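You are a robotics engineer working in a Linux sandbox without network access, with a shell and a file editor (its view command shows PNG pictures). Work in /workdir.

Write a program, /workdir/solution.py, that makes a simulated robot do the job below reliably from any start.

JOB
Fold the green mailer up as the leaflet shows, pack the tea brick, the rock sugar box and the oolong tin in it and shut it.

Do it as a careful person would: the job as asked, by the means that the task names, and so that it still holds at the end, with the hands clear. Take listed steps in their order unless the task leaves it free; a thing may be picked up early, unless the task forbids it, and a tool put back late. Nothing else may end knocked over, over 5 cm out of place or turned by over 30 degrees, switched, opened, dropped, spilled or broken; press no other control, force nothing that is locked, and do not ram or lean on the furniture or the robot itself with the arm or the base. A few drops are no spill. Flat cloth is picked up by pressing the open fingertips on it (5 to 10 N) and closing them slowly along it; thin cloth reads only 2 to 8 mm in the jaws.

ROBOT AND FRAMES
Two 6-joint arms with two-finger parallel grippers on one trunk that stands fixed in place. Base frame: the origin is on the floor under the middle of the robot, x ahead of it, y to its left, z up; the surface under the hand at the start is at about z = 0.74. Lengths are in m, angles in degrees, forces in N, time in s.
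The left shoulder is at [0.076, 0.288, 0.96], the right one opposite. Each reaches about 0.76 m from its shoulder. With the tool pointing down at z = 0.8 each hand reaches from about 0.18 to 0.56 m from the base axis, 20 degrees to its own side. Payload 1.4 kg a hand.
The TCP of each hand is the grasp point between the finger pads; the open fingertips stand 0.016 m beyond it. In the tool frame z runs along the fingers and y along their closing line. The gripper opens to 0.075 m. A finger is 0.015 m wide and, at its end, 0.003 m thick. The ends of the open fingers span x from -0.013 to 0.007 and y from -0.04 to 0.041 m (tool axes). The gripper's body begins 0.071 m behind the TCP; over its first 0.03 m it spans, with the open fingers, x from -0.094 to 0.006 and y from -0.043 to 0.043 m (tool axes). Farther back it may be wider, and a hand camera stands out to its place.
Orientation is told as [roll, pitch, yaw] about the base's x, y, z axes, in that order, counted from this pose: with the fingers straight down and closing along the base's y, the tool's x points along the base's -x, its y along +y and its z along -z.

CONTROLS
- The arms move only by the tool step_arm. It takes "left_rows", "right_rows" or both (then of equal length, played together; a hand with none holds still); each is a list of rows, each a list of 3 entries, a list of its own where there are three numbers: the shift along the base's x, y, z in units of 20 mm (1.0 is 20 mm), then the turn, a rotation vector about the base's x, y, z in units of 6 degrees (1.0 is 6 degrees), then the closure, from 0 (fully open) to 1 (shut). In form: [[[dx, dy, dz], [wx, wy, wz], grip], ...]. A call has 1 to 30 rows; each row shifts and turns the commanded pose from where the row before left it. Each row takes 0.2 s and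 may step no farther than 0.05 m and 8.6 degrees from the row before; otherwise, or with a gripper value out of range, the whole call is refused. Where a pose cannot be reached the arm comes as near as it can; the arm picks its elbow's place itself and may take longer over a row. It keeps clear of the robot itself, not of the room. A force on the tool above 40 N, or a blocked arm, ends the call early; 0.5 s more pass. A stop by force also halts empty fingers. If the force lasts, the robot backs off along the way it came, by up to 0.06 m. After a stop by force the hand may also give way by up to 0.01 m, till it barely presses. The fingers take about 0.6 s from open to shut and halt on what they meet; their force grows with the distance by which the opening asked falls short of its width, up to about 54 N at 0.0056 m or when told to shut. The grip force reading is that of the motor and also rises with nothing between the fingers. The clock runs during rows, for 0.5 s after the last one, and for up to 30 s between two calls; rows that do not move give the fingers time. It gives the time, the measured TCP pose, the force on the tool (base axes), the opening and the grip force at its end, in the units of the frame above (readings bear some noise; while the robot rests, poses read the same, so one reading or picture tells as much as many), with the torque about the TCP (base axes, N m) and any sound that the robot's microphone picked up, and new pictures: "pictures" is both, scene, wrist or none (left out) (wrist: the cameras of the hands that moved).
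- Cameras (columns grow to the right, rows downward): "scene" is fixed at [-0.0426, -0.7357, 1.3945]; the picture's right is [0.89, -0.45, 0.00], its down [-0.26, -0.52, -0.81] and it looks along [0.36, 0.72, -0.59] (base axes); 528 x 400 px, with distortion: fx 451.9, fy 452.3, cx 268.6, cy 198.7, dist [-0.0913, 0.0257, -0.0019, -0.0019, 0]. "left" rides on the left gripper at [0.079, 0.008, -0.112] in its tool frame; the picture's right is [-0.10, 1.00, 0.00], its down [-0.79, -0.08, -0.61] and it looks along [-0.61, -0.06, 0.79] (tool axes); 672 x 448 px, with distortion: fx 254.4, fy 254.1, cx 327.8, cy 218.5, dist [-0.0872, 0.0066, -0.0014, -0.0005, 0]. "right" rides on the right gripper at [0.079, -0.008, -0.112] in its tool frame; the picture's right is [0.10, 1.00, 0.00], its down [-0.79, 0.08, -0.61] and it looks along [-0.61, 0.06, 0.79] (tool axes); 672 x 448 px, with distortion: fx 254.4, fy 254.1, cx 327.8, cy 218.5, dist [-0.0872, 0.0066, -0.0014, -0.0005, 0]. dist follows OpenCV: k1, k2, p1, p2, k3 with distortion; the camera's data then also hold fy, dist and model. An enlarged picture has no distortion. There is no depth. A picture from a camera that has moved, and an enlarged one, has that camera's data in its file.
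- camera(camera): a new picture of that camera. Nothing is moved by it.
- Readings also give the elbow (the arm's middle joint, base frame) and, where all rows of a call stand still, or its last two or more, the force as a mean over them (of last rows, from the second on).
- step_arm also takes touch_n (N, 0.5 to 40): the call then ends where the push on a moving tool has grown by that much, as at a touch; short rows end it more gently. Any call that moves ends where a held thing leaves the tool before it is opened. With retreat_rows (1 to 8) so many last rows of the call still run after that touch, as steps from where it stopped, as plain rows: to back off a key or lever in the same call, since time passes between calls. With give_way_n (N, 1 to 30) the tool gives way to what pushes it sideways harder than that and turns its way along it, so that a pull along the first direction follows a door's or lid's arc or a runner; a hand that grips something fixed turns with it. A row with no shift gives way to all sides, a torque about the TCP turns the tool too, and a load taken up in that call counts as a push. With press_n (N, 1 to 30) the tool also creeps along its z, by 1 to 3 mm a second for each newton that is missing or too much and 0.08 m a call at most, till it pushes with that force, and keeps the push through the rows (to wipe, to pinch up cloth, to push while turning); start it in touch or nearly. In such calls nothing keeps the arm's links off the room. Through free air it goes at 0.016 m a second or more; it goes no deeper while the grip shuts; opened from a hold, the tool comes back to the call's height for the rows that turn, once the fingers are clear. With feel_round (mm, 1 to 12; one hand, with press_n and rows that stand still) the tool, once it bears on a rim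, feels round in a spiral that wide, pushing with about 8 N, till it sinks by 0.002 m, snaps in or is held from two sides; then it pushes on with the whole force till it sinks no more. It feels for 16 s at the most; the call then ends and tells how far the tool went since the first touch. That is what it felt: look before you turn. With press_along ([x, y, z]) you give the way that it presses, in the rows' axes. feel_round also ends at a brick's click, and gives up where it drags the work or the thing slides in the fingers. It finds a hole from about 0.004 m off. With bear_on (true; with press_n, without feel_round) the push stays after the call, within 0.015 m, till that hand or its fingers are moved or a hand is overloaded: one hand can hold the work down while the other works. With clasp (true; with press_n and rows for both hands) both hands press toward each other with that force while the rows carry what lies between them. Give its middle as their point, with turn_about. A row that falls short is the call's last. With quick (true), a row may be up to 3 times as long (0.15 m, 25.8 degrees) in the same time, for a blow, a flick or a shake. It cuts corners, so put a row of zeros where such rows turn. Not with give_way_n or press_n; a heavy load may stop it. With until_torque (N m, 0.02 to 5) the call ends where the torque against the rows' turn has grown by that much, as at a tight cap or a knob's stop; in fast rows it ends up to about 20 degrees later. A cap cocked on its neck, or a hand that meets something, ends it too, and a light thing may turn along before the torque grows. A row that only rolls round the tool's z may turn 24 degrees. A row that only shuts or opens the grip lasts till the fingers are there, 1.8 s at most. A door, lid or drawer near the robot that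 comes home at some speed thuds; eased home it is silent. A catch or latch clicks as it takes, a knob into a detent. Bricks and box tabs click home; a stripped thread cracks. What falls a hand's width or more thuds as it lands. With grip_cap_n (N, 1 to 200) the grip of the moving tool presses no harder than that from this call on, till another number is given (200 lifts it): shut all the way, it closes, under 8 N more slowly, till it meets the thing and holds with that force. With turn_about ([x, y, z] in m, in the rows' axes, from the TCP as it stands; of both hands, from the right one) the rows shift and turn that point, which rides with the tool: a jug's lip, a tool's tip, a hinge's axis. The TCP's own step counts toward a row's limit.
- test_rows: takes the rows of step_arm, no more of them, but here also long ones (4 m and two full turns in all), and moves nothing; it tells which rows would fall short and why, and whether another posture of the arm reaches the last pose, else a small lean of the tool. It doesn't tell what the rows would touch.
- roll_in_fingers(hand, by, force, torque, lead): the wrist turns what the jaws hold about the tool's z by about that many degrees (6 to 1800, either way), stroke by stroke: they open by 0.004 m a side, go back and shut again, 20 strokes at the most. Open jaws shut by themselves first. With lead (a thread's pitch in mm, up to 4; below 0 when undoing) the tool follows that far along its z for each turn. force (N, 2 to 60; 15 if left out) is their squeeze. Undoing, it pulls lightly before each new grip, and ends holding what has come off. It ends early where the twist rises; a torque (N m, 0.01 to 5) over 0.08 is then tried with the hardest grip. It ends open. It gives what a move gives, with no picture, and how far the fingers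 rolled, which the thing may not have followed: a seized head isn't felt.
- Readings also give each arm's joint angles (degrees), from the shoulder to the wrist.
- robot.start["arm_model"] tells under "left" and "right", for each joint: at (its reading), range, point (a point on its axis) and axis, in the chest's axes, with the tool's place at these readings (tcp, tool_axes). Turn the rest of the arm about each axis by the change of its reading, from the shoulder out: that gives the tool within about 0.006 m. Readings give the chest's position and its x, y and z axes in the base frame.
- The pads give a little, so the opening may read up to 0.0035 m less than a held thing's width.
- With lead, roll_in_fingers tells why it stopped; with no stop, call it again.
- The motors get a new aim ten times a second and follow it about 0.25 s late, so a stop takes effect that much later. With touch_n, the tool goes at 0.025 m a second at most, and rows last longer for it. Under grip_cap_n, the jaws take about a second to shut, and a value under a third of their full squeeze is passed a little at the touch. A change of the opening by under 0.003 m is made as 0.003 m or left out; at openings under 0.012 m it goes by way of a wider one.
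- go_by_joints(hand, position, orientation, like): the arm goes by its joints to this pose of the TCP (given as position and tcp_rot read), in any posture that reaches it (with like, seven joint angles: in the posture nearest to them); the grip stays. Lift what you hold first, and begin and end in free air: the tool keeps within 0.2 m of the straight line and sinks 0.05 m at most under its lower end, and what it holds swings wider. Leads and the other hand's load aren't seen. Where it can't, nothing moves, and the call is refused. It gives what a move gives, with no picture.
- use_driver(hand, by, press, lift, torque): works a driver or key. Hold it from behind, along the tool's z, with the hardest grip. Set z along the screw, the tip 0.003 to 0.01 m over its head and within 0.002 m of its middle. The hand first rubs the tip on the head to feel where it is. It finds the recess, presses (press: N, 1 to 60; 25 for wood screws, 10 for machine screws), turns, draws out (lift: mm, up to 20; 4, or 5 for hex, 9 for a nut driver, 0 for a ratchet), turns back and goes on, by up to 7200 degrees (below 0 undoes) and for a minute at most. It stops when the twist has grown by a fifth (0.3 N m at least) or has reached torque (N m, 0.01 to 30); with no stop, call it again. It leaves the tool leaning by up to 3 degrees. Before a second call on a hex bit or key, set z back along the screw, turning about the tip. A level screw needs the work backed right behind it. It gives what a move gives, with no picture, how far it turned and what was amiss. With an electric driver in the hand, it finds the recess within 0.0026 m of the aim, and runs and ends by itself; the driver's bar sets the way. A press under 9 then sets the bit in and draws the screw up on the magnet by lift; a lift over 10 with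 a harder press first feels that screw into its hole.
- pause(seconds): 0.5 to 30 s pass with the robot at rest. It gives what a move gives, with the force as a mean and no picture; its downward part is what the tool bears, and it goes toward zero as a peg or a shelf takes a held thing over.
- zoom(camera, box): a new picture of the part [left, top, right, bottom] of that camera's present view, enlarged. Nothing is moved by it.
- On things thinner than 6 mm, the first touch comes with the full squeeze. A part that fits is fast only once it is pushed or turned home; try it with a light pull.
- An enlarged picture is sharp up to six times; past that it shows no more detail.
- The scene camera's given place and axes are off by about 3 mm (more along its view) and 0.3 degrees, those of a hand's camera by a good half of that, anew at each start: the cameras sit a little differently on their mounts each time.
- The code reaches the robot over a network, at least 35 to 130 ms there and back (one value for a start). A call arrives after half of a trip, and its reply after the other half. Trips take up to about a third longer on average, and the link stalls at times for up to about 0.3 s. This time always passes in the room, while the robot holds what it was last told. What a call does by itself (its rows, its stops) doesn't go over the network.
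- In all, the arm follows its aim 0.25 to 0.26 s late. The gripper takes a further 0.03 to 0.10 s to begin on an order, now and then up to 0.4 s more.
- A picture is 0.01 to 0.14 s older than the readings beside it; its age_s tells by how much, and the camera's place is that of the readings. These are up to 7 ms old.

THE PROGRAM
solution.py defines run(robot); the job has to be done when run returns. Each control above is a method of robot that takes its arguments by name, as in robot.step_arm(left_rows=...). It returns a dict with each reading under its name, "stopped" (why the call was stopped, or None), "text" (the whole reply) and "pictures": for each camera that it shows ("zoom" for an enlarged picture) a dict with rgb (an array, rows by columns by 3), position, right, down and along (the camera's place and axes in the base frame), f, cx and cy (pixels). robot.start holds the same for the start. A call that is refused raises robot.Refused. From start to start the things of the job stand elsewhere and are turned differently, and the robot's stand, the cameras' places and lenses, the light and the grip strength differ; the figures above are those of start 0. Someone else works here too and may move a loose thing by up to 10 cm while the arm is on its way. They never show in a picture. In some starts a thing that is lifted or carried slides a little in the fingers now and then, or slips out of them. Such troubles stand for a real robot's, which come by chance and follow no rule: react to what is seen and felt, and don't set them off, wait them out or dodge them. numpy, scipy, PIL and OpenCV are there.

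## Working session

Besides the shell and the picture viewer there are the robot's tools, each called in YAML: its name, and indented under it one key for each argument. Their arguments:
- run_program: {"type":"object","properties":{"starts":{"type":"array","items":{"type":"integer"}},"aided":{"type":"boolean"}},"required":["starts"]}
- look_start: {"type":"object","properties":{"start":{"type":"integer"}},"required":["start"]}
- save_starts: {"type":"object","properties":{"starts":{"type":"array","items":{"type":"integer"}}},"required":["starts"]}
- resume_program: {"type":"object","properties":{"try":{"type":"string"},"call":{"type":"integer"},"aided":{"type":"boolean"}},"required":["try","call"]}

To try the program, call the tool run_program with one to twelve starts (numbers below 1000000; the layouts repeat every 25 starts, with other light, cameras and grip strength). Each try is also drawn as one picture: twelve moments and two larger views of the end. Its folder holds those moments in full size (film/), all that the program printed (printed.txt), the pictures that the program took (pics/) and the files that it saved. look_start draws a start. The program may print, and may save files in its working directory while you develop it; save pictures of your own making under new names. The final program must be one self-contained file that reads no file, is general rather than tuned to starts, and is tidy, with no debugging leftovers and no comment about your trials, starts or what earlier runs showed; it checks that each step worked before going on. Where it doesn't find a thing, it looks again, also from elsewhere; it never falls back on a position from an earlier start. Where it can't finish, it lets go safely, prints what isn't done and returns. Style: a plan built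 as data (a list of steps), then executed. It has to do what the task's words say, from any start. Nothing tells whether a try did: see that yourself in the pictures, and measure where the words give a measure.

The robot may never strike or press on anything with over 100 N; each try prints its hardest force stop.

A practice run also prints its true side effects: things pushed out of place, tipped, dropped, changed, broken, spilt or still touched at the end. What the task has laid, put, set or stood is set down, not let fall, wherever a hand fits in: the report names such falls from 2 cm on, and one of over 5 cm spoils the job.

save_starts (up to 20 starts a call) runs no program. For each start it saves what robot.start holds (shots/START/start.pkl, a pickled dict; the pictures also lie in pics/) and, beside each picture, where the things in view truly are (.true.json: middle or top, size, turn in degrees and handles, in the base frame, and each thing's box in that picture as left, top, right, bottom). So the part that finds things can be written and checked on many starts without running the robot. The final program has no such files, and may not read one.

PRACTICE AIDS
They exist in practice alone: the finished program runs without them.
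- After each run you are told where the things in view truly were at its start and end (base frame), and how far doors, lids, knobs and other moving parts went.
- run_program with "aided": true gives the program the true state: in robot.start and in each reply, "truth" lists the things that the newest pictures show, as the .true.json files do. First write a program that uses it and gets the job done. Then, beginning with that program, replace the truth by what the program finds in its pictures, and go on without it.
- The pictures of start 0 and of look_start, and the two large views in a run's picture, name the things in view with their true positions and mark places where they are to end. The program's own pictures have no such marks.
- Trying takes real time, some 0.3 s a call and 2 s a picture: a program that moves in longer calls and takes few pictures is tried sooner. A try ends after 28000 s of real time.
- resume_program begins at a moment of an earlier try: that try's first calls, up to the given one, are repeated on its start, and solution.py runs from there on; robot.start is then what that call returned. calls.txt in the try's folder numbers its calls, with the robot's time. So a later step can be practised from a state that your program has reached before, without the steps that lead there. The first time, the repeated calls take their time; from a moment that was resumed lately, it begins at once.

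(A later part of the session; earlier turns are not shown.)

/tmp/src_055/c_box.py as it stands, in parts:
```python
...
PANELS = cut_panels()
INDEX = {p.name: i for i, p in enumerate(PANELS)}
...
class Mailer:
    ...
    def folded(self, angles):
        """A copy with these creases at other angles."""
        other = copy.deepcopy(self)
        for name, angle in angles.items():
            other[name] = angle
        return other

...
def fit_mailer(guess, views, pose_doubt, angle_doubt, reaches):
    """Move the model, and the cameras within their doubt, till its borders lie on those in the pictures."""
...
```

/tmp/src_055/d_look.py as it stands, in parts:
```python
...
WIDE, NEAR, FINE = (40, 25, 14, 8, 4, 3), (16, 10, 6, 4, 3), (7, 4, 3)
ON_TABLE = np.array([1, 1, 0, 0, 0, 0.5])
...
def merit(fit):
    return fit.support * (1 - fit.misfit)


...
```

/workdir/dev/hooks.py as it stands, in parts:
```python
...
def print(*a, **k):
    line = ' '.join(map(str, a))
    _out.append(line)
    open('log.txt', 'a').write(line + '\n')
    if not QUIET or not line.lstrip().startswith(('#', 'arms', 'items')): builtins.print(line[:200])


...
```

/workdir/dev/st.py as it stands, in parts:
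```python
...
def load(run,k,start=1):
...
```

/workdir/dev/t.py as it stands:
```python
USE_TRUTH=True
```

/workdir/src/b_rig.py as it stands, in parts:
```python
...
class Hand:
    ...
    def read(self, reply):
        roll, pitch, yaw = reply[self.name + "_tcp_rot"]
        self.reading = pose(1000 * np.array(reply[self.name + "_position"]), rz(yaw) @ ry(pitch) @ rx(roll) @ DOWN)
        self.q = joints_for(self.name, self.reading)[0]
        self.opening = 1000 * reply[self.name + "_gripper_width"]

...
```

```bash
cd /workdir; cat src/i_pack.py src/j_close.py src/z_plan.py; cat dev/hooks.py dev/build.py
```

```text
# ---------------------------------------------------------------- packing

LID_ROOM = np.array([15, 9])    # what the wings and the flap need along the walls


def pack(job, attempt, item, along, slide):
    """Lay the item in its place in the row, and see that it leaves room for the lid's wings and flap."""
    for moves in range(4):
        level = job.mailer.level()
        hold = hover_over(job, item, [level @ pose([along, across, CARD], rz(90)) for across in (0, 6)])
        if hold:
            carry(job, item, hold, slide * level[:3, 0])
            find_item(job, item)
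        elif not is_within(job.mailer, job.places[item.name][:3, 3]):
            park(job, item)
        place = job.places[item.name]
        in_row = abs(apply(inverse(level), place[:3, 3])[0] - along - slide) < 9
        tell('seen %s' % apply(inverse(level), place[:3, 3]))
        if is_within(job.mailer, apply(place, body(item)), LID_ROOM) and (in_row or moves):
            return
    raise Trouble(f"the {item.name} doesn't lie well in the box")


# ---------------------------------------------------------------- shutting the lid

WINGS = [f"{side} wing" for side in HANDS]
LID_HINGE, FLAP_HINGE = 116.6, 231.6
SHUT_LID = 81
LID_FREE = {"lid": (40, 92), "flap": (0, 100)}


def wing_grip(mailer, side):
    """Jaws over the wing's upper corner, leaning outward so that their heel clears the lid."""
    frame = mailer.frame(f"{side} wing")
    out, up = -SIDE[side] * frame[:3, 0], frame[:3, 1]
    axes = np.array([out, np.cross(-up, out), -up]).T @ ry(-44)
    return pose(apply(frame, [-SIDE[side] * 107, LID_HINGE + 82, CARD / 2]), axes)


def tuck_wings(job, attempt):
    """Turn both wings in, and tip the lid forward by them till they stand between the side walls."""
    rig, mailer = job.rig, job.mailer
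    if mailer["lid"] > 50:
        return job.believe(mailer.folded(dict.fromkeys(WINGS, 88)))

    def gripped(hand, wing, lid):
        trial = mailer.folded({f"{hand.name} wing": wing, "lid": lid})
        return Way(wing_grip(trial, hand.name), (0, 0, -min(4, 125 / (82 * sin(max(lid, 0)) + 19))))

    for hand in rig.hands:
        rig.travel(hand, wing_grip(mailer, hand.name) @ pose([0, 0, -55]), closure(32))
    rig.settle(*rig.hands)
    rig.move({hand: wing_grip(mailer, hand.name) for hand in rig.hands}, pace=15)
    rig.move({hand: hand.way._replace(grip=SHUT) for hand in rig.hands}, rest=3, grip_cap_n=CARD_GRIP)
    if not all(has_card(hand) for hand in rig.hands):
        raise Trouble("a wing isn't in the jaws")
    rig.move({hand: [gripped(hand, wing, mailer["lid"]) for wing in np.linspace(mailer[f"{hand.name} wing"], 98, 20)]
              for hand in rig.hands}, rest=2)
    tell('turned')
    rig.move({hand: [gripped(hand, np.interp(lid, [20, 36], [98, 95]), lid) for lid in span(mailer["lid"], 36, 3)]
              for hand in rig.hands}, rest=2)
    tell('carried')
    job.believe(mailer.folded({"lid": 36, **dict.fromkeys(WINGS, 92)}))
    hand, helper, axes = rig.right, rig.left, job.mailer.frame("lid")[:3, :3]

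    def leave_wing(hand):
        rig.move({hand: Way(hand.aim, grip=closure(20))}, rest=1)
        clear = pose(axes @ [0, 32, 14]) @ hand.aim
        rig.move({hand: [clear, pose([0, 75 * hand.side, 0]) @ clear]}, pace=15)

    def carried(lid):
        return Way(flap_grip(job.mailer.folded({"lid": lid})), (0, 0, -2.5))

    def pressed(lid):
        return on_lid(job, helper, lid, 75, np.interp(lid, [56, 62], [0, 1]) * np.array([-1.5 * cos(lid), 0, -5]))

    rig.move({helper: Way(helper.aim, (0, 0, -4))})
    leave_wing(hand)
    tell('one left')
    rig.travel(hand, carried(36).tip @ pose([0, 0, -50]), closure(36))
    rig.settle(hand)
    rig.move({hand: carried(36).tip}, pace=15)
    rig.set_grip(hand, SHUT, CARD_GRIP)
    if not has_card(hand):
        raise Trouble("the flap isn't in the jaws")
    rig.move({hand: carried(36)})
    leave_wing(helper)
    tell('both left %s' % (hand.tip - hand.aim)[:3, 3])
    job.stand_back(helper)
    rig.move({hand: [carried(lid) for lid in span(36, 59, 4)]}, pace=12, rest=2)
    tell('61 %s' % (hand.tip - hand.aim)[:3, 3])
    job.believe(job.mailer.folded({"lid": 59}))
    rig.travel(helper, pressed(48).tip, SHUT)
    rig.move({helper: [pressed(56), pressed(61)]}, pace=8, rest=1)
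    rig.move({hand: Way(hand.aim, grip=closure(30))}, rest=1)
    rig.move({hand: hand.aim @ pose([0, 0, -50])}, pace=15)
    tell('flap left')
    job.stand_back(hand)
    rig.move({helper: [pressed(lid) for lid in span(61, 89, 5)]}, pace=12, rest=2)
    tell('lid down')
    rig.move({helper: [helper.aim] + [on_lid(job, helper, lid, 75) for lid in span(80, 30, 10)]}, pace=12, rest=2)
    tell('lid free')
    job.believe(job.mailer.folded({"lid": 60, **dict.fromkeys(WINGS, 88)}))
    job.stand_back()
    job.look({"lid": (10, 90)}, shift=10)
    if job.mailer["lid"] < 50:
        raise Trouble("the wings aren't between the side walls")


def flap_grip(mailer):
    """Jaws over the straight flap's right corner."""
    frame = mailer.frame("flap")
    along, down = -frame[:3, 0], -frame[:3, 1]
    return pose(apply(frame, [52, FLAP_HINGE + 26, CARD / 2]), np.array([along, np.cross(down, along), down]).T @ ry(48))


def lid_point(mailer, hand, lid, out, aside):
    return apply(mailer.folded({"lid": lid}).frame("lid"), [-hand.side * aside, LID_HINGE + out, -2 * cos(lid)])


def on_lid(job, hand, lid, out, push=(0, 0, 0), aside=25, roll=25, pitch=6):
    """Shut fingertips on the lid's top, this far out from its hinge."""
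    crease = Crease(job, f"{hand.name} wall")
    return crease.way(crease.local(lid_point(job.mailer, hand, lid, out, aside)), roll, pitch, 90, push=push)


FLAP_ASIDE, FLAP_EDGE = 26, 284.3


def bend_flap(job, attempt):
    """Hold the lid down and fold its flap over the front wall."""
    rig, crease = job.rig, Crease(job, "right wall")
    hand, helper, start, rest = crease.hand, crease.helper, job.mailer["lid"], job.mailer["flap"]
    peak = 68 + 8 * attempt

    def pushed(flap, share=1, lid=None):
        frame = job.mailer.folded({"lid": lid or np.interp(flap, [30, 50, 72], [88, 86, 82]), "flap": flap}).frame("flap")
        point = apply(frame, [FLAP_ASIDE, FLAP_HINGE + 40, -2.5 * sin(flap)])
        force = share * (crease_moment(flap, rest) + max(0, 3 * (flap - 40))) / 40 * frame[:3, 2]
        return crease.way(crease.local(point), 15, np.interp(flap, [0, 70], [-10, -30]), 90, push=force @ crease.axes)

    def held(lid, weight, brace=0):
        return on_lid(job, helper, lid, 35, (-brace, 0, -weight))

    rig.travel(helper, held(start - 25, 0).tip, SHUT)
    rig.move({helper: [held(start, 0), held(88, 14)]}, pace=8, rest=1)
    tell('held')
    rig.travel(hand, pushed(rest - 10, lid=start).tip, SHUT)
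    ways = [pushed(flap) for flap in span(rest - 10, peak, 6)]
    rig.move({hand: ways, helper: [held(88, 14, 0.5 * way.push[0]) for way in ways]}, pace=8, rest=2)
    tell('peak %s' % (hand.tip - hand.aim)[:3, 3])
    rig.move({hand: [pushed(flap, 0.3) for flap in span(peak, 0, 10)] + [pushed(0, lid=55)], helper: held(88, 14)}, pace=12)
    rig.move({helper: [held(88, 0), held(50, 0), pose([0, 0, 30]) @ held(50, 0).tip]}, pace=10)
    job.believe(job.mailer.folded({"lid": 68, "flap": 30}))
    job.stand_back()
    job.look({"lid": (45, 90), "flap": (0, 60)}, shift=8)
    if job.mailer["flap"] < 12:
        raise Trouble("the flap stays straight")


def tuck_flap(job, attempt):
    """Push the flap's edge in over the front wall, and shut the lid with the fingertips as a shoehorn."""
    rig, crease, behind, mailer = job.rig, Crease(job, "right wall"), Crease(job, "left wall"), job.mailer
    hand, helper, rest = crease.hand, crease.helper, mailer["flap"]
    hinge = apply(mailer.frame("lid"), [FLAP_ASIDE, LID_HINGE, 0])
    if mailer["lid"] > SHUT_LID:
        return

    def edge(lid, flap):
        return apply(mailer.folded({"lid": lid, "flap": flap}).frame("flap"), [FLAP_ASIDE, FLAP_EDGE, 0])

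    def horn(point, force=0, press=0):
        """The push points at the lid's hinge, so it folds the flap and leaves the lid."""
        along = (hinge - point) / np.linalg.norm(hinge - point)
        return crease.way(crease.local(point) - [2.5, 0, 9], 25, -14, 90, push=force * along @ crease.axes - [0, 0, press])

    def backstop(force=0, off=(0, 0, 0)):
        return behind.way(behind.local(apply(mailer.level(), [FLAP_ASIDE, 64, 53])) + off, 55, 9, 90, push=(-force, 0, 0))

    def pressed(lid, force=0):
        return on_lid(job, helper, lid, 58, (-0.3 * force * cos(lid), 0, -force), 55, 33, 10)

    def short():
        return crease.local(hand.aim[:3, 3]) - crease.local(hand.tip[:3, 3])

    flaps = span(rest, 116, 5)
    edges = [edge(np.interp(flap, [rest, 90, 116], [mailer["lid"], 53, 52]), flap) for flap in flaps]
    forces = [crease_moment(flap, rest) / np.interp(flap, [0, 30, 60, 90, 116], [5, 19, 38, 62, 80]) for flap in flaps]
    rig.travel(helper, backstop(off=(12, 0, 8)).tip, SHUT)
    rig.travel(hand, pose([-22, 0, 0]) @ horn(edges[0]).tip, SHUT)
    rig.settle(hand, helper)
    rig.move({hand: horn(edges[0]), helper: backstop()}, pace=8)
    rig.move({hand: list(map(horn, edges, forces)), helper: [backstop(0.8 * force) for force in forces]}, pace=8, rest=2)
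    force = forces[-1]
    for _ in range(4):
        tell('push %.1f %s' % (force, short()))
        if short()[0] < 2:
            break
        force += min(0.3 * short()[0] + 0.5, 3)
        rig.move({hand: horn(edges[-1], force), helper: backstop(0.8 * force)}, rest=2)
    inside = np.array([*edges[-1][:2], TABLE + 62])
    rig.move({hand: horn(inside, force, 3)}, pace=4, rest=2)
    tell('hook %s' % short())
    rig.move({hand: horn(inside, 0, 1), helper: [backstop(), backstop(off=(12, 0, 8))]}, pace=4, rest=1)
    tell('relaxed %s' % short())
    job.believe(mailer.folded({"lid": 55, "flap": 110}))
    if short()[0] > 16 or short()[2] < -6:
        raise Trouble("the fingertips aren't inside the front wall")
    rig.travel(helper, pressed(35).tip)
    rig.move({helper: [pressed(54), pressed(62, 8), pressed(72, 10)]}, pace=6, rest=2)
    tell('pressed %s %s' % (short(), (helper.tip - helper.aim)[:3, 3]))
    rig.move({hand: [hand.aim, hand.aim @ pose([0, 0, -14]), pose([-50, 0, 30]) @ hand.aim]}, pace=6)
    tell('out')
    rig.move({helper: pressed(90, 16)}, pace=6, rest=2)
    tell('shut %s' % (helper.tip - helper.aim)[:3, 3])
    let_up(rig, helper)
    job.believe(mailer.folded({"lid": 90, "flap": 90}))
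    job.stand_back()
    job.look(LID_FREE, shift=10)
    if job.mailer["lid"] < SHUT_LID:
        raise Trouble("the lid doesn't stay shut")


def press_lid(job, attempt):
    """Press the lid home along its front edge."""
    rig = job.rig
    for hand in rig.hands:
        spot = on_lid(job, hand, 90, 100, aside=45, roll=15, pitch=-5)
        rig.travel(hand, pose([0, 0, 28]) @ spot.tip, SHUT)
        rig.move({hand: [spot, Way(spot.tip, (0, 0, -10))]}, pace=6, rest=2)
        tell('home %s' % (hand.tip - hand.aim)[:3, 3])
        let_up(rig, hand)
        job.stand_back(hand)
    job.look(LID_FREE, shift=6)
    if job.mailer["lid"] < SHUT_LID:
        raise Trouble("the lid doesn't stay shut")


# ---------------------------------------------------------------- the plan

# unsure and states tell Job.look what a step that went wrong may have left behind
Step = namedtuple("Step", "what action settings unsure states", defaults=({}, {}, ({},)))
TRIES = 3

# roll, pitch and yaw of the tool, the camera's distance, and how far beyond the blank's middle it looks
FIRST_LOOKS = [(5, -15, 0, 380, 0), (10, 12, 0, 260, -60), (48, 0, 0, 340, -20), (-12, -20, -35, 290, 50),
               (25, 0, 65, 290, 0), (30, -10, -70, 280, 0)]
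SECOND_LOOKS = [(50, -12, 0, 220, -40), (55, 0, 0, 300, 40), (20, -12, 0, 200, 20), (-25, -15, 0, 240, -60),
                (0, -32, 0, 260, 80), (0, 5, 0, 210, -60), (15, -15, 80, 240, 0), (15, -5, -80, 240, 0)]
WALLS = {"front": (0, 100), "back": (0, 100)}

PLAN = [
    Step("find the flat mailer", find_blank, unsure=None),
    Step("gauge the arms", gauge_arms, dict(postures=FIRST_LOOKS), None),
    Step("set aside what is in the way", make_room),
    Step("lay the blank straight", lay_blank),
    Step("gauge the arms at the work spot", gauge_arms, dict(postures=SECOND_LOOKS), None),
    Step("start the front crease", pinch_front, {}, {"front": (0, 45)}),
    Step("start the back crease", tilt_base, {}, WALLS),
    Step("stand the back wall up", stand_wall, dict(wall="back", peak=147, least=72), WALLS),
    Step("stand the front wall up", stand_wall, dict(wall="front", peak=155, least=83), WALLS),
    Step("turn the front to the robot", face_robot, {}, WALLS),
    *[Step(f"fold the {side} {end} ear in", fold_ear, dict(side=side, end=end), {f"{side} {end} ear": (-40, 105), end: (55, 100)})
      for side in HANDS for end in ("back", "front")],
    *[Step(f"roll the {side} side wall over", roll_side, dict(side=side),
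           {**dict.fromkeys(chain(side), (0, 100)), "front": (60, 100), "back": (55, 100)},
           [dict(zip(chain(side), angles)) for angles in ((0, 0, 0), (45, 20, 20), (45, 45, 45), (90, 90, 90))])
      for side in HANDS[::-1]],
    *[Step(f"press the {side} side wall home", press_side, dict(side=side)) for side in HANDS],
    Step("set the box straight", face_robot),
    Step("pack the tea brick", pack, dict(item=BRICK, along=49, slide=0)),
    Step("pack the rock sugar box", pack, dict(item=SUGAR, along=-8, slide=7)),
    Step("pack the oolong tin", pack, dict(item=TIN, along=-55, slide=9)),
    Step("tuck the lid's wings in", tuck_wings, {}, {"lid": (-15, 90), **dict.fromkeys(WINGS, (-10, 92))},
         [{"lid": lid, **dict.fromkeys(WINGS, wing)} for lid, wing in ((0, 0), (15, 50), (65, 88))]),
    Step("bend the flap", bend_flap, {}, LID_FREE),
    Step("tuck the flap in", tuck_flap, {}, LID_FREE, [{"lid": 65, "flap": 25}, {"lid": 62, "flap": 65}, {"lid": 90, "flap": 90}]),
    Step("press the lid home", press_lid, {}, LID_FREE),
]


def perform(job, step):
    """Carry a step out. After trouble: let go, see how things stand, and try again."""
    for attempt in range(TRIES):
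        try:
            if attempt and step.unsure is not None:
                job.stand_back()
                job.look(step.unsure, shift=20, states=step.states)
            step.action(job, attempt, **step.settings)
            return True
        except Trouble as trouble:
            print(f"{step.what}: {trouble}")
            job.let_go()
    return False


def run(robot):
    job = Job(robot)
    for k, step in enumerate(PLAN):
        if not perform(job, step):
            print("Not done:", "; ".join(later.what for later in PLAN[k:]))
            return


# ================================================================ DEV HOOKS
import pickle, base64, time, traceback
from PIL import Image
np.set_printoptions(precision=1, suppress=True, linewidth=200)
TN = {'front': 'front wall', 'back': 'back wall', 'lid': 'lid', 'flap': 'tuck flap'}
for _s in ('left', 'right'):
    TN.update({_s + ' front ear': _s + ' front ear', _s + ' back ear': _s + ' back ear', _s + ' wall': _s + ' outer wall',
               _s + ' top': _s + ' wall top', _s + ' inner': _s + ' inner wall', _s + ' wing': _s + ' lid wing'})
SHORT = {n: ''.join(w[0] for w in n.split()).upper() if ' ' in n else n[:2] for n in TN}
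for _s in 'lr': SHORT[('left' if _s == 'l' else 'right') + ' wing'] = _s.upper() + 'G'


class Spy:
    def __init__(s, robot, n):
        s.r, s.n, s.start, s.Refused, s.T, s.fresh = robot, n, robot.start, robot.Refused, {}, set()
        s.take(robot.start)

    def take(s, rep):
        s.last = rep
        t = rep.get('truth') or []
        t = t['things'] if isinstance(t, dict) else t
        s.fresh = {x['name'].replace('green mailer ', '') for x in t}
        s.T.update({x['name'].replace('green mailer ', ''): x for x in t})

    def __getattr__(s, name):
        def call(**kw):
            s.n += 1
            rep = getattr(s.r, name)(**kw)
            s.take(rep)
            x = [f'{k}: {v}' for k, v in rep.items() if ('reach' in k or k == 'stopped') and v]
            x += [l for l in rep.get('text', '').split('\n') if any(w in l for w in ('click', 'sound', 'heard', 'thud', 'crack'))]
            if x: print(f'  #{s.n}', *[y[:110] for y in x])
            return rep
        return call


def angs(m): return ' '.join(f'{SHORT[n]}={m[n]:.0f}' for n in TN if abs(m[n]) > .9)
def where(m): return f'@{m.pose[0,3]:.0f},{m.pose[1,3]:.0f},{m.yaw:.0f}'


def true_mailer():
    T = SPY.T
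    m = copy.deepcopy(JOB.mailer)
    if 'green mailer' in T:
        g = T['green mailer']
        m.pose = pose([g['centre'][0] * 1e3, g['centre'][1] * 1e3, TABLE], rz(g['yaw']))
        m.tilt = g['tilt']
    for n, t in TN.items():
        if t in T: m[n] = T[t]['now']
    return m


def tell(tag=''):
    if 'green mailer' in SPY.T:
        m = true_mailer()
        news = [f'{SHORT[n]}={m[n]:.0f}' for n in TN if abs(m[n] - TOLD.get(n, 0)) > 0.9]
        TOLD.update({n: m[n] for n in TN if abs(m[n] - TOLD.get(n, 0)) > 0.9})
        print(f'#{SPY.n} {tag} T{where(m)}' + f' t{m.tilt}' * bool(m.tilt), *news)
    else:
        print(f'#{SPY.n} {tag}')


def titems(tag=''):
    if 'green mailer' not in SPY.T: return
    L = inverse(true_mailer().level())
    print('   items', tag, *[f"{it.name.split()[-1]}{apply(L, np.array(SPY.T[it.name]['centre']) * 1e3)}y{wrap(SPY.T[it.name]['yaw'] - true_mailer().yaw, 180):.0f}t{SPY.T[it.name].get('tilt')}"
                             for it in ITEMS if it.name in SPY.T and np.linalg.norm(apply(L, np.array(SPY.T[it.name]['centre']) * 1e3)) < 150])


def snap(name, half=170, at=(0, 0, 30)):
    sc = SPY.camera(camera='scene')['pictures']['scene'] if 'scene' not in CAMS else CAMS['scene']
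    CAMS['scene'] = sc
    v = View(sc, camera_pose(sc), (1, 1)); p = apply(JOB.mailer.level(), at); u = v.pixels(p)
    h = half * sc['f'] / np.linalg.norm(p - v.pose[:3, 3])
    r = SPY.zoom(camera='scene', box=[int(max(0, u[0] - h)), int(max(0, u[1] - h * .75)), int(min(528, u[0] + h)), int(min(400, u[1] + h * .75))])
    Image.fromarray(np.clip(r['pictures']['zoom']['rgb'] * 1.3, 0, 255).astype(np.uint8)).save(name + '.png')


def wsnap(hand, name, box=(148, 20, 508, 260)):
    r = SPY.zoom(camera=hand.name, box=list(box))
    Image.fromarray(np.clip(r['pictures']['zoom']['rgb'] * 1.3, 0, 255).astype(np.uint8)).save(name + '.png')


CAMS = {}
TOLD = {}
USE_TRUTH = False
_look, _solve = Job.look, solve_arms


def solve_arms(rounds):
    r = _solve(rounds); print('arms', *[v[0] for v in r[0].values()], 'misfit %.2f' % r[2], len(rounds[-1][1])); return r


def dev_look(self, unsure=None, **k):
    a = (); k['unsure'] = unsure
    if 'MOCK' in globals():
        for n, (lo, hi) in (k.get('unsure') or {}).items(): self.mailer[n] = (lo + hi) / 2 if not lo <= self.mailer[n] <= hi or self.mailer[n] == 0 else self.mailer[n]
        for n in ('front', 'back'):
            if self.mailer[n] > 70: self.mailer[n] = 88
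        return self.believe(self.mailer)
    before = copy.deepcopy(self.mailer)
    log = []
    view = self.rig.view
    self.rig.view = lambda *b, **c: log.append(view(*b, **c)) or log[-1]
    try:
        fit = _look(self, *a, **k)
    except Trouble:
        if not USE_TRUTH: raise
        fit = None; print('LOOK FAILED')
    finally:
        del self.rig.view
        t = true_mailer() if 'green mailer' in SPY.T else None
        pickle.dump(dict(before=vars(before), args=(k.get('unsure'), k.get('shift', 4)), truth=t and vars(t), views=[(v.picture, v.pose, v.doubt, v.blind > 0) for v in log]), open(f'look{SPY.n}.pkl', 'wb'))
    if t and fit:
        m = fit.mailer
        bad = ' '.join(f'{SHORT[n]}:{m[n]:.0f}/{t[n]:.0f}' for n in TN if abs(m[n] - t[n]) > (3 if n in (k.get('unsure') or {}) else 7))
        print(f'#{SPY.n} look s{fit.support} m{fit.misfit:.2f} d', (m.pose - t.pose)[:2, 3], '%.1f' % wrap(m.yaw - t.yaw), bad)
    if USE_TRUTH:
        if fit and np.linalg.norm((fit.mailer.pose - t.pose)[:2, 3]) < 20: t.pose = fit.mailer.pose
        self.believe(t)
    return fit


Job.look = dev_look


def freeze(job, k):
    d = {key: v for key, v in vars(job).items() if key not in ('rig', 'mailer', 'rounds')}
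    return dict(k=k, n=SPY.n, job=d, mailer=vars(job.mailer), hands=[dict(vars(h), way=tuple(h.way)) for h in job.rig.hands],
                rounds=[(b, [tuple(s) for s in ss]) for b, ss in job.rounds], T=SPY.T)


import sys, builtins
QUIET = True
_out = []


def print(*a, **k):
    line = ' '.join(map(str, a))
    _out.append(line)
    open('log.txt', 'a').write(line + '\n')
    if not QUIET or not line.lstrip().startswith(('#', 'arms', 'items')): builtins.print(line[:200])


def run(robot):
    global SPY, JOB
    st = pickle.loads(base64.b64decode(RESUME)) if RESUME else None
    SPY = Spy(robot, st['n'] if st else 0)
    if st:
        fake = dict(position=[0, 0, 0], right=[1, 0, 0], down=[0, 1, 0], along=[0, 0, 1])
        SPY.start = dict(SPY.pause(seconds=0.5), pictures=dict(left=fake, right=fake))
    JOB = job = Job(SPY)
    first = 0
    if st:
        first = st['k']; vars(job).update(st['job']); vars(job.mailer).update(st['mailer'])
        for h, d in zip(job.rig.hands, st['hands']): vars(h).update(d, way=Way(*d['way']))
        job.rounds = [(b, [Sighting(*s) for s in ss]) for b, ss in st['rounds']]
        SPY.T = st['T'] | SPY.T
        job.believe(job.mailer)
    if 'patch' in globals(): patch(job)
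    for k, step in list(enumerate(PLAN))[first:LAST]:
        t0 = time.process_time()
        try:
            ok = perform(job, step)
        except Exception:
            print(traceback.format_exc()[-700:]); ok = False
        tell(f'[{k}] {step.what} ({time.process_time() - t0:.0f}s) {where(job.mailer)} |')
        if 'pack' in step.what or 'flap' in step.what: titems()
        if not ok:
            print('FAILED at', k, step.what); break
        pickle.dump(freeze(job, k + 1), open(f'st{k + 1}.pkl', 'wb'))
    if 'green mailer' in SPY.T: print('END', angs(true_mailer()))
"""build.py [-f] [-r RUN STEP] [-l LAST] [extra.py]  -> solution.py"""
import sys,glob,pickle,base64
a=sys.argv[1:];s=''.join(open(f).read() for f in sorted(glob.glob('/workdir/src/*.py')))
if '-f' not in a:
    res=None;last=None
    if '-r' in a:
        i=a.index('-r');d=glob.glob(f'/workdir/runs/{a[i+1]}*')[0];b=open(f'{d}/st{a[i+2]}.pkl','rb').read()
        res=base64.b64encode(b).decode();print('try',d.split('/')[-1],'call',pickle.loads(b)['n'])
    if '-l' in a: last=int(a[a.index('-l')+1])
    s+=open('/workdir/dev/hooks.py').read()+f'\nRESUME={res!r}\nLAST={last}\n'
    for f in a:
        if f.endswith('.py'): s+=open(f).read()
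compile(s,'solution.py','exec');open('/workdir/solution.py','w').write(s)
```

```bash
cd /workdir; cat runs/056_start1/log.txt | cut -c1-190 | sed -n 1,200p
```

```text
#5 [0] find the flat mailer (2s) @450,-63,1 | T@440,-79,1
arms [ 1.2 -0.5  0.6  0.7  1.5  4.3] [-1.1 -0.   0.7  2.3 -0.3 -2.7] misfit 1.12 12
#33 [1] gauge the arms (2s) @431,-86,0 | T@440,-79,1
#42 hover [-1.6  1.5  0. ] 0.0 T@440,-79,1
#48 gripped 51.9 of 53 [ 0.6  0.2 -2.3] T@440,-79,1
#55 down [-3.5 -0.6 -2.5] T@440,-79,1
#63 hover [0.4 1.5 0. ] 0.5 T@440,-79,1
#66 gripped 41.4 of 42 [0.3 0.6 0.8] T@440,-79,1
#76 down [-0.4  0.3  0.1] T@440,-79,1
#79 [2] set aside what is in the way (1s) @431,-86,0 | T@440,-79,1
#83 look s653 m0.07 d [-8.2 -8.8] -1.0 
#91 look s627 m0.04 d [-7.7 -7.2] -0.7 
#101 look s608 m0.03 d [-8.6 -6.9] -0.7 
#101 [3] lay the blank straight (1s) @407,-14,-2 | T@416,-7,-1
arms [ 1.1 -0.1  0.5  0.5  1.4  4.1] [-0.9  1.1 -0.6  2.9 -0.3 -2.6] misfit 1.81 16
#136 [4] gauge the arms at the work spot (3s) @408,-12,-2 | T@416,-7,-1
#151 look s478 m0.09 d [-6.9 -7.2] -0.7 
#165 look s476 m0.08 d [-7.3 -7.4] -0.8 
#165 [5] start the front crease (1s) @413,-5,-6 | T@420,2,-5 fr=22
#183 look s491 m0.09 d [-10.2  -5.7] -0.6 
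#183 [6] start the back crease (1s) @411,-7,-6 | T@421,-1,-5 ba=41
#188 at 143 extra 0.0 T@421,-1,-5 ba=143 li=-4 LBE=-18
#189 at 143 extra 1.1 T@421,-1,-5 LBE=-20
#190 at 144 extra 2.0 T@421,-1,-5 ba=144 li=-6 LBE=-22
#198 look s497 m0.08 d [-8.4 -8.5] -0.7 RBE:-12/-8
#198 [7] stand the back wall up (1s) @413,-9,-6 | T@421,-1,-5 ba=78 li=-1 LBE=-8 RBE=-8
#205 at 150 extra 0.0 T@421,-1,-5 fr=144 LFE=-21 RFE=-21
#206 at 152 extra 1.1 T@421,-1,-5 fr=147 LFE=-28 RFE=-28
#214 look s526 m0.08 d [-7.4 -8.7] -0.6 RFE:-22/-11
#221 at 161 extra 0.0 T@421,-1,-5 fr=156 LFE=-58 RFE=-58
#222 at 165 extra 2.2 T@421,-1,-5 fr=160 LFE=-74 RFE=-74
#223 at 167 extra 3.4 T@421,-1,-5 LFE=-77 RFE=-77
#232 look s567 m0.07 d [-7.4 -8.1] -0.5 
#232 [8] stand the front wall up (2s) @414,-9,-6 | T@421,-1,-5 fr=93 LFE=-41 RFE=-41
#246 look s740 m0.12 d [-8.8 -7.5] -1.1 
#260 look s794 m0.10 d [-8.4 -7.3] -0.8 
#260 [9] turn the front to the robot (1s) @430,-0,-90 | T@438,7,-89 fr=89 ba=75
#267 peak T@438,7,-89 ba=65 LBE=145 LG=1
#275 look s764 m0.11 d [-8.3 -7.5] -1.1 
#275 [10] fold the left back ear in (1s) @431,0,-90 | T@439,8,-89 LBE=76
#282 peak T@439,8,-90 fr=83 LFE=155
#290 look s786 m0.09 d [-7.9 -7.6] -0.1 LFE:77/81
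#290 [11] fold the left front ear in (1s) @431,0,-90 | T@439,8,-90 LFE=81
#297 peak T@439,8,-90 ba=62 RBE=141
#305 look s776 m0.09 d [-7.9 -8.3] -0.1 
#312 peak T@439,8,-90 ba=56 RBE=164
#320 look s777 m0.09 d [-8.6 -7.5] -0.1 
#320 [12] fold the right back ear in (2s) @431,-0,-90 | T@440,7,-90 ba=58 RBE=85
#327 peak T@440,7,-90 fr=80 RFE=155
#335 look s670 m0.09 d [-9.1 -7.6] -0.1 fr:72/79 RFE:-0/81
#341 peak T@440,7,-90 fr=56 RFE=172
#349 look s584 m0.20 d [-7.9 -8.1] -1.1 fr:71/75 RFE:89/94
#349 [13] fold the right front ear in (2s) @432,-1,-90 | T@440,7,-89 fr=75 RFE=94
#356 under T@437,8,-90 t18 fr=55 ba=59
#359 180 T@437,9,-90 fr=90 RBE=97 RW=90 RT=38 RI=44
#365 205 67.8 [ 0.2  0.7 -2.2] T@435,9,-88 ba=90 li=1 RBE=89 RW=88 RT=64 RI=52
#366 230 36.3 T@434,5,-88 ba=89 RW=90 RT=76 RI=59
#369 shut 8.7 T@439,6,-89 ba=83 RFE=90 RT=70 RI=111
#371 rolled 15.6 [-28.5   9.2   1.8] T@444,14,-89 RW=90 RT=72 RI=108
#373 shut 8.4 T@442,5,-89
#375 rolled 16.5 [-28.4   5.6   2.1] T@446,10,-89 RT=79 RI=101
#377 shut 8.4 T@445,6,-90 fr=90 RT=77 RI=104
#379 rolled 15.3 [-26.8   9.3   1.6] T@450,14,-89 RT=78 RI=102
#381 up T@448,14,-90 fr=88 RT=76
roll the right side wall over: the tabs didn't click home
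#389 look s753 m0.15 d [-8.9 -8.4] -0.3 RBE:81/90 RW:99/90 RT:12/76 RI:109/103
#396 under T@445,15,-90 fr=86 RW=90
#399 180 T@445,14,-90 fr=90
#405 205 67.5 [-8.6 -7.2 -8. ] T@436,11,-85
#406 230 35.7 T@436,11,-85
#409 shut 8.7 T@446,10,-89 t1 RT=75 RI=105
#411 rolled 15.6 [-32.2   5.5   1.5] T@450,17,-89 RW=90 RT=77 RI=103
#413 shut 8.7 T@449,12,-90 fr=88 RT=76 RI=105
  #415 heard: click, click
#415 rolled 16.2 [-31.4   4.7   3.6] T@452,16,-90 RT=80 RI=101
#417 up T@450,18,-90 ba=88 RW=90 RI=99
#422 look s712 m0.16 d [-7.8 -8. ] -0.5 RFE:81/90 RBE:80/90 RT:89/80 RI:90/99
#422 [14] roll the right side wall over (10s) @442,10,-91 | T@450,18,-90
#429 under T@448,19,-90 t2
#432 180 T@446,16,-90 fr=90 LFE=89 LBE=89 LW=85 LT=81 LI=12
#438 205 66.6 [-1.3  3.9  1.7] T@442,15,-92 LW=82 LT=84 LI=30 RG=2
#439 230 36.0 T@443,19,-92 ba=89 LBE=90 LW=90 LT=98 LI=37 RG=3
#442 shut 8.7 T@448,12,-90 li=-1 LT=74 LI=107 RG=1
  #444 heard: click, click
#444 rolled 16.5 [-29.6   3.6   3.3] T@451,11,-90 LT=80 LI=101
#446 up T@451,9,-90 LI=100
#451 look s629 m0.22 d [-7.9 -9. ] -0.4 fr:87/90 LFE:75/90 LBE:74/90 LT:90/80 LI:90/100 RFE:80/90 RBE:80/90 RT:88/80 RI:90/99
#451 [15] roll the left side wall over (1s) @443,-0,-90 | T@451,9,-90
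#457 ridge [-1.2 -1.2 -2.5] T@451,9,-90 LT=95 LI=86
#460 [16] press the left side wall home (0s) @443,-0,-90 | T@451,9,-90 LW=90 LT=94
#465 ridge [-0.5  2.9 -3.5] T@451,9,-90 RT=92 RI=89
#468 [17] press the right side wall home (0s) @443,-0,-90 | T@451,9,-90
#483 look s649 m0.22 d [-8.  -8.1] -0.5 LFE:76/90 LBE:75/90 RFE:80/90 RBE:80/90
#483 [18] set the box straight (0s) @428,4,-89 | T@436,12,-89 RT=91
#486 hover [2.1 1.5 0. ] 0.5 T@436,12,-89
#492 gripped 44.7 of 45 [-1.5  0.3 -2.1] T@436,12,-89
#502 down [-0.9 -1.6 -2.7] T@436,12,-89
#507 seen [51.2  5.8  2.7] T@436,12,-89
#507 [19] pack the tea brick (1s) @428,4,-89 | T@436,12,-89
   items  brick[52.   1.1 12. ]y-89t0
#512 hover [-4.2  1.4  0. ] -1.2 T@436,12,-89
#518 gripped 41.1 of 42 [-0.4 -0.   0.9] T@436,12,-89
#525 down [-0.8 -0.5  1.5] T@436,12,-89
#530 seen [-2.3  3.   2.7] T@436,12,-89
#530 [20] pack the rock sugar box (1s) @428,4,-89 | T@436,12,-89
   items  brick[52.   1.1 12. ]y-89t0 box[-1.  0. 13.]y-89t0
#535 hover [-2.5 -0.3  0. ] 0.0 T@436,12,-89
#540 gripped 51.6 of 53 [-1.5 -0.5 -2.1] T@436,12,-89
#551 down [-1.6 -0.3 -3.6] T@436,12,-89
#556 seen [-47.7   7.6   2.7] T@436,12,-89
#556 [21] pack the oolong tin (1s) @428,4,-89 | T@436,12,-89
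   items  brick[52.   1.1 12. ]y-89t0 box[ 2. -0. 13.]y-88t0 tin[-44.9   4.8  13. ]y56t0
#565 turned T@438,12,-89 LG=98 RG=96
#566 carried T@442,10,-89 li=32 LG=95 RG=93
#569 one left T@442,10,-89 RG=84
#578 both left [1.8 1.1 0.5] T@441,10,-89 ba=91 LG=83
#581 61 [16.2  0.6 31. ] T@441,10,-89 t5 li=33 fl=25 LT=95
#586 flap left T@440,6,-89 li=58 fl=4 LG=88 RG=88
#589 lid down T@440,6,-89 li=88
#590 lid free T@440,6,-89 li=63
#595 look s570 m0.15 d [-6.8 -8.8] -0.4 LFE:77/90 LBE:76/90 RFE:80/90 RBE:82/90
#595 [22] tuck the lid's wings in (1s) @433,-3,-89 | T@440,6,-89
#598 held T@440,6,-89 li=88
#601 peak [-3.6 -4.8  2. ] T@440,6,-89 fr=91 li=86 fl=50
#609 look s497 m0.15 d [-7.2 -8.8] -0.5 LFE:79/90 LBE:78/90 RFE:82/90
#609 [23] bend the flap (1s) @433,-3,-89 | T@440,6,-89 li=70 fl=22
   items  brick[52.   0.1 12. ]y-89t0 box[ 2. -1. 13.]y-88t0 tin[-45.    2.8  13. ]y56t0
#616 push 3.6 [15.9  4.1  7.3] T@458,8,-86 t1 li=66 fl=70
#617 push 6.6 [-16.3  -0.8  -5.5] T@439,9,-87 li=50 fl=128 LT=94
#618 hook [-14.2  -0.1  -9.6] T@440,8,-87 li=54 fl=125
#619 relaxed [ 1.6 -1.2 -1.2] T@441,8,-86 fr=90 li=58 fl=110
#621 pressed [ 2.6 -1.2 -0.5] [2.5 3.5 1.9] T@441,8,-86 fr=89 li=73 fl=108
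#622 out T@439,7,-86 li=84 fl=95 LG=89
#623 shut [0.8 5.5 0.9] T@439,7,-86 li=91 fl=88 RG=89
#629 look s615 m0.13 d [-9.2 -9.3] -1.1 li:84/91 LFE:80/90 LBE:80/90 LW:97/90 RFE:82/90 RW:97/90
#629 [24] tuck the flap in (1s) @430,-2,-87 | T@439,7,-86
   items  brick[53.1  0.3 12. ]y-89t0 box[ 2.9 -1.2 13. ]y-89t0 tin[-43.7   6.1  13. ]y53t0
#632 home [-1.   2.   3.5] T@439,7,-86
#638 home [-1.9  0.3  2.5] T@439,7,-86
#644 look s618 m0.13 d [-8.9 -9.5] -1.1 li:84/91 LFE:80/90 LBE:81/90 LW:97/90 RFE:81/90 RW:97/90
#644 [25] press the lid home (1s) @430,-3,-87 | T@439,7,-86
END fr=89 ba=91 li=91 fl=88 LFE=90 LBE=90 LW=90 LT=94 LI=85 LG=89 RFE=90 RBE=90 RW=90 RT=91 RI=89 RG=89
```

```bash
cd /workdir; cat dev/base.py | head -50; cat dev/clr.py; ls runs/056_start1 | tr '\n' ' '; cat dev/st.py
```

```text
import numpy as np, json, pickle
from scipy.spatial.transform import Rotation as Rot
from PIL import Image
R0=np.diag([-1.,1,-1])
def rpy(r,p,y): return Rot.from_euler('xyz',[r,p,y],degrees=True).as_matrix()@R0
class Rb:
    def __init__(s,robot):
        s.r=robot; s.last=robot.start; s.log=[]
        s.cmd={h:s.meas(h) for h in('left','right')}
        s.grip={h:1-s.last[h+'_gripper_width']/0.075 for h in('left','right')}
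        for h in s.grip: s.grip[h]=float(np.clip(s.grip[h],0,1))
    def meas(s,h): return np.array(s.last[h+'_position']),rpy(*s.last[h+'_tcp_rot'])
    def rows(s,h,p,R,n,g):
        p0,Ra=s.cmd[h]
        d=(np.array(p)-p0)/n/0.02; w=Rot.from_matrix(R@Ra.T).as_rotvec(degrees=True)/n/6
        return [[d.tolist(),w.tolist(),g] for _ in range(n)]
    def go(s,v=0.04,pictures='none',hold=0,**kw):
        tg={h:kw.pop(h) for h in('left','right') if h in kw}
        n=1
        T={}
        for h,t in tg.items():
            p=s.cmd[h][0] if t[0] is None else np.array(t[0],float); R=s.cmd[h][1] if len(t)<2 or t[1] is None else t[1]
            if len(t)>2: s.grip[h]=t[2]
            T[h]=(p,R)
            n=max(n,int(np.ceil(np.linalg.norm(p-s.cmd[h][0])/v)),int(np.ceil(np.degrees(Rot.from_matrix(R@s.cmd[h][1].T).magnitude())/8)))
        a={h+'_rows':s.rows(h,*T[h],n,s.grip[h])+[[[0,0,0],[0,0,0],s.grip[h]]]*hold for h in T}
        N=n+hold
        for i in range(0,N,30):
            s.last=s.r.step_arm(**{k:x[i:i+30] for k,x in a.items()},pictures=pictures if i+30>=N else 'none',**kw)
            if s.last['stopped']: print('STOP',s.last['stopped']); break
        s.cmd.update(T)
        s.log.append({k:v for k,v in s.last.items()}|{'cmd':dict(s.cmd)})
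        for h in T: print(h,'cmd',np.round(T[h][0],4),'err',np.round((s.meas(h)[0]-T[h][0])*1e3,1),'rerr',np.round(Rot.from_matrix(s.meas(h)[1]@T[h][1].T).as_rotvec(degrees=True),1),'F',s.last[h+'_ft_force'],'w',s.last[h+'_gripper_width'])
        return s.last
    def zoom(s,cam,box,name=None):
        r=s.r.zoom(camera=cam,box=[int(b) for b in box]); p=r['pictures']['zoom']
        if name: Image.fromarray(p['rgb']).save(name+'.png')
        s.log.append(dict(r)|{'name':name,'state':{k:v for k,v in s.last.items() if k!='pictures'}})
        return p
    def save(s): pickle.dump(s.log,open('log.pkl','wb'))
def proj(c,P):
    d=np.array(P)-c['position']; x=d@c['right'];y=d@c['down'];z=d@c['along']
    x=x/z;y=y/z
    if 'dist' in c:
        k1,k2,p1,p2,k3=c['dist'];r=x*x+y*y;k=1+k1*r+k2*r*r
        x,y=x*k+2*p1*x*y+p2*(r+2*x*x),y*k+p1*(r+2*y*y)+2*p2*x*y
    return np.stack([c['f']*x+c['cx'],c.get('fy',c['f'])*y+c['cy']],-1)
"""Signed clearance between gripper and card panels (dev)."""
import numpy as np
from scipy.spatial import ConvexHull
class Clear:
    def __init__(s,G):
        s.G=G;g=np.mgrid[-224:225:2.5,-117:285:2.5].reshape(2,-1).T;k=G['panel_at'](g)
        s.flat,s.k=g[k>=0],k[k>=0];s.cache={}
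    def card(s,m):
        F=m.frames()[s.k];return np.einsum('nij,nj->ni',F[:,:3,:2],s.flat)+F[:,:3,2]*1.35+F[:,:3,3]
    def parts(s,opening):
        G=s.G;o=round(opening)
        if o not in s.cache:
            P=[j for p in G['FINGER'] for j in G['jaws'](p,o)]+G['PALM'];s.cache[o]=(P,[np.unique(np.round(ConvexHull(p).equations,5),axis=0) for p in P])
        return s.cache[o]
    def __call__(s,m,tip,opening=0,skip=(),pts=None):
        G=s.G;P,E=s.parts(opening);p=G['apply'](G['inverse'](tip),s.card(m) if pts is None else pts)
        d=np.array([(p@e[:,:3].T+e[:,3]).max(1) for e in E])-1.35
        out={}
        for i,pn in enumerate(G['PANELS']):
            if pn.name not in skip:
                dd=d[:,s.k==i];j=dd.min(1).argmin();out[pn.name]=(dd[j].min(),'ffFFPMC'[j])
        if 'table' not in skip: out['table']=(min(G['apply'](tip,q)[:,2].min() for q in P[2:])-740,'t')
        return out
    def show(s,o,lim=8): return ' '.join(f'{n}:{v:.0f}{c}' for n,(v,c) in sorted(o.items(),key=lambda x:x[1][0]) if v<lim)
    def pair(s,a,oa,b,ob):
        G=s.G;Pa,_=s.parts(oa);_,Eb=s.parts(ob)
        p=G['apply'](G['inverse'](b)@a,np.vstack([G['filled'](q) for q in Pa]))
        return min((p@e[:,:3].T+e[:,3]).max(1).min() for e in Eb), np.linalg.norm(G['apply'](a,[-43,0,-136])-G['apply'](b,[-43,0,-136]))
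calls.txt film film.png log.txt look101.pkl look151.pkl look165.pkl look183.pkl look198.pkl look214.pkl look232.pkl look246.pkl look260.pkl look275.pkl look290.pkl look305.pkl look320.pkl look335.pkl look349.pkl look389.pkl look422.pkl look451.pkl look483.pkl look595.pkl look609.pkl look629.pkl look644.pkl look83.pkl look91.pkl pics printed.txt solution.py st1.pkl st10.pkl st11.pkl st12.pkl st13.pkl st14.pkl st15.pkl st16.pkl st17.pkl st18.pkl st19.pkl st2.pkl st20.pkl st21.pkl st22.pkl st23.pkl st24.pkl st25.pkl st26.pkl st3.pkl st4.pkl st5.pkl st6.pkl st7.pkl st8.pkl st9.pkl """from st import * ; job=load(RUN,K): offline job with the saved state and a mock robot."""
import sys,pickle,glob,numpy as np,subprocess,runpy,os
def load(run,k,start=1):
    subprocess.run(['python3','/workdir/dev/build.py','-r',run,str(k),'dev/t.py'],cwd='/workdir')
    a=sys.argv;sys.argv=['mock.py']
    M=runpy.run_path('/workdir/dev/mock.py');sys.argv=a
    G=M['run'].__globals__
    G['LAST']=0
    M['run'](M['Mock'](start))
    return G['JOB'],G
```

```bash
cd /workdir; cat > dev/lib.py <<'E'
"""G = all names of the program (offline); load_look(path), load_job(run,k)"""
import glob,pickle,numpy as np,copy
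np.set_printoptions(precision=1,suppress=True,linewidth=200)
G={}
exec(''.join(open(f).read() for f in sorted(glob.glob('/workdir/src/*.py'))),G)
def mk(d):
    m=G['Mailer'](d['pose']);vars(m).update(d);return m
def load_look(p):
    d=pickle.load(open(p,'rb'));vs=[]
    for pic,where,doubt,blind in d['views']:
        v=G['View'](pic,where,doubt);v.blind=blind.astype(np.float32);vs.append(v)
    return mk(d['before']),d['args'],d['truth'] and mk(d['truth']),vs
E
cat > /tmp/q1.py <<'E'
import sys;sys.path.insert(0,'/workdir/dev')
from lib import *
globals().update(G)
for n in (275,290,305,320,335,349):
    b,(uns,shift),t,vs=load_look(f'/workdir/runs/056_start1/look{n}.pkl')
    name=[k for k in uns if 'ear' in k][0]
    ad=np.full(len(PANELS),1.5)
    for k in uns: ad[INDEX[k]]=15
    pd=shift*ON_TABLE+[0,0,.2,.2,.2,0]
    out=[]
    for a in (-40,-20,0,20,40,60,80,100):
        f=fit_mailer(b.folded({name:a}),vs,pd,ad,NEAR);out.append(f'{a}>{f.mailer[name]:.0f}:{f.support}/{merit(f):.0f}')
    print(n,name,round(t[name]),uns[name],*out)
E
python3 /tmp/q1.py
```

```text
275 left back ear 76 (np.float64(-19.11115704283234), 105) -40>-40:745/625 -20>-20:743/622 0>6:735/625 20>33:743/643 40>39:748/656 60>75:764/678 80>75:764/678 100>75:766/682
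290 left front ear 81 (np.float64(-50.101256659905054), 105) -40>-31:738/636 -20>0:760/677 0>-1:755/672 20>27:781/696 40>45:781/707 60>76:783/711 80>77:786/717 100>77:785/714
305 right back ear 73 (np.float64(-18.813410113650207), 105) -40>-41:741/620 -20>-35:741/613 0>19:734/636 20>34:740/648 40>53:747/667 60>73:776/706 80>73:776/707 100>73:775/706
320 right back ear 85 (np.float64(62.92914158254827), 105) -40>-40:745/629 -20>-25:739/629 0>11:737/641 20>22:743/654 40>43:746/659 60>85:777/706 80>85:776/705 100>85:777/707
335 right front ear 81 (np.float64(-49.50398467146166), 105) -40>-21:639/559 -20>-0:672/610 0>0:672/610 20>1:669/604 40>49:664/593 60>77:668/602 80>78:668/602 100>78:669/602
349 right front ear 94 (np.float64(-10.306379259318296), 105) -40>-22:555/412 -20>-0:582/458 0>0:582/461 20>16:580/441 40>32:575/437 60>59:573/443 80>88:581/459 100>89:584/465
```

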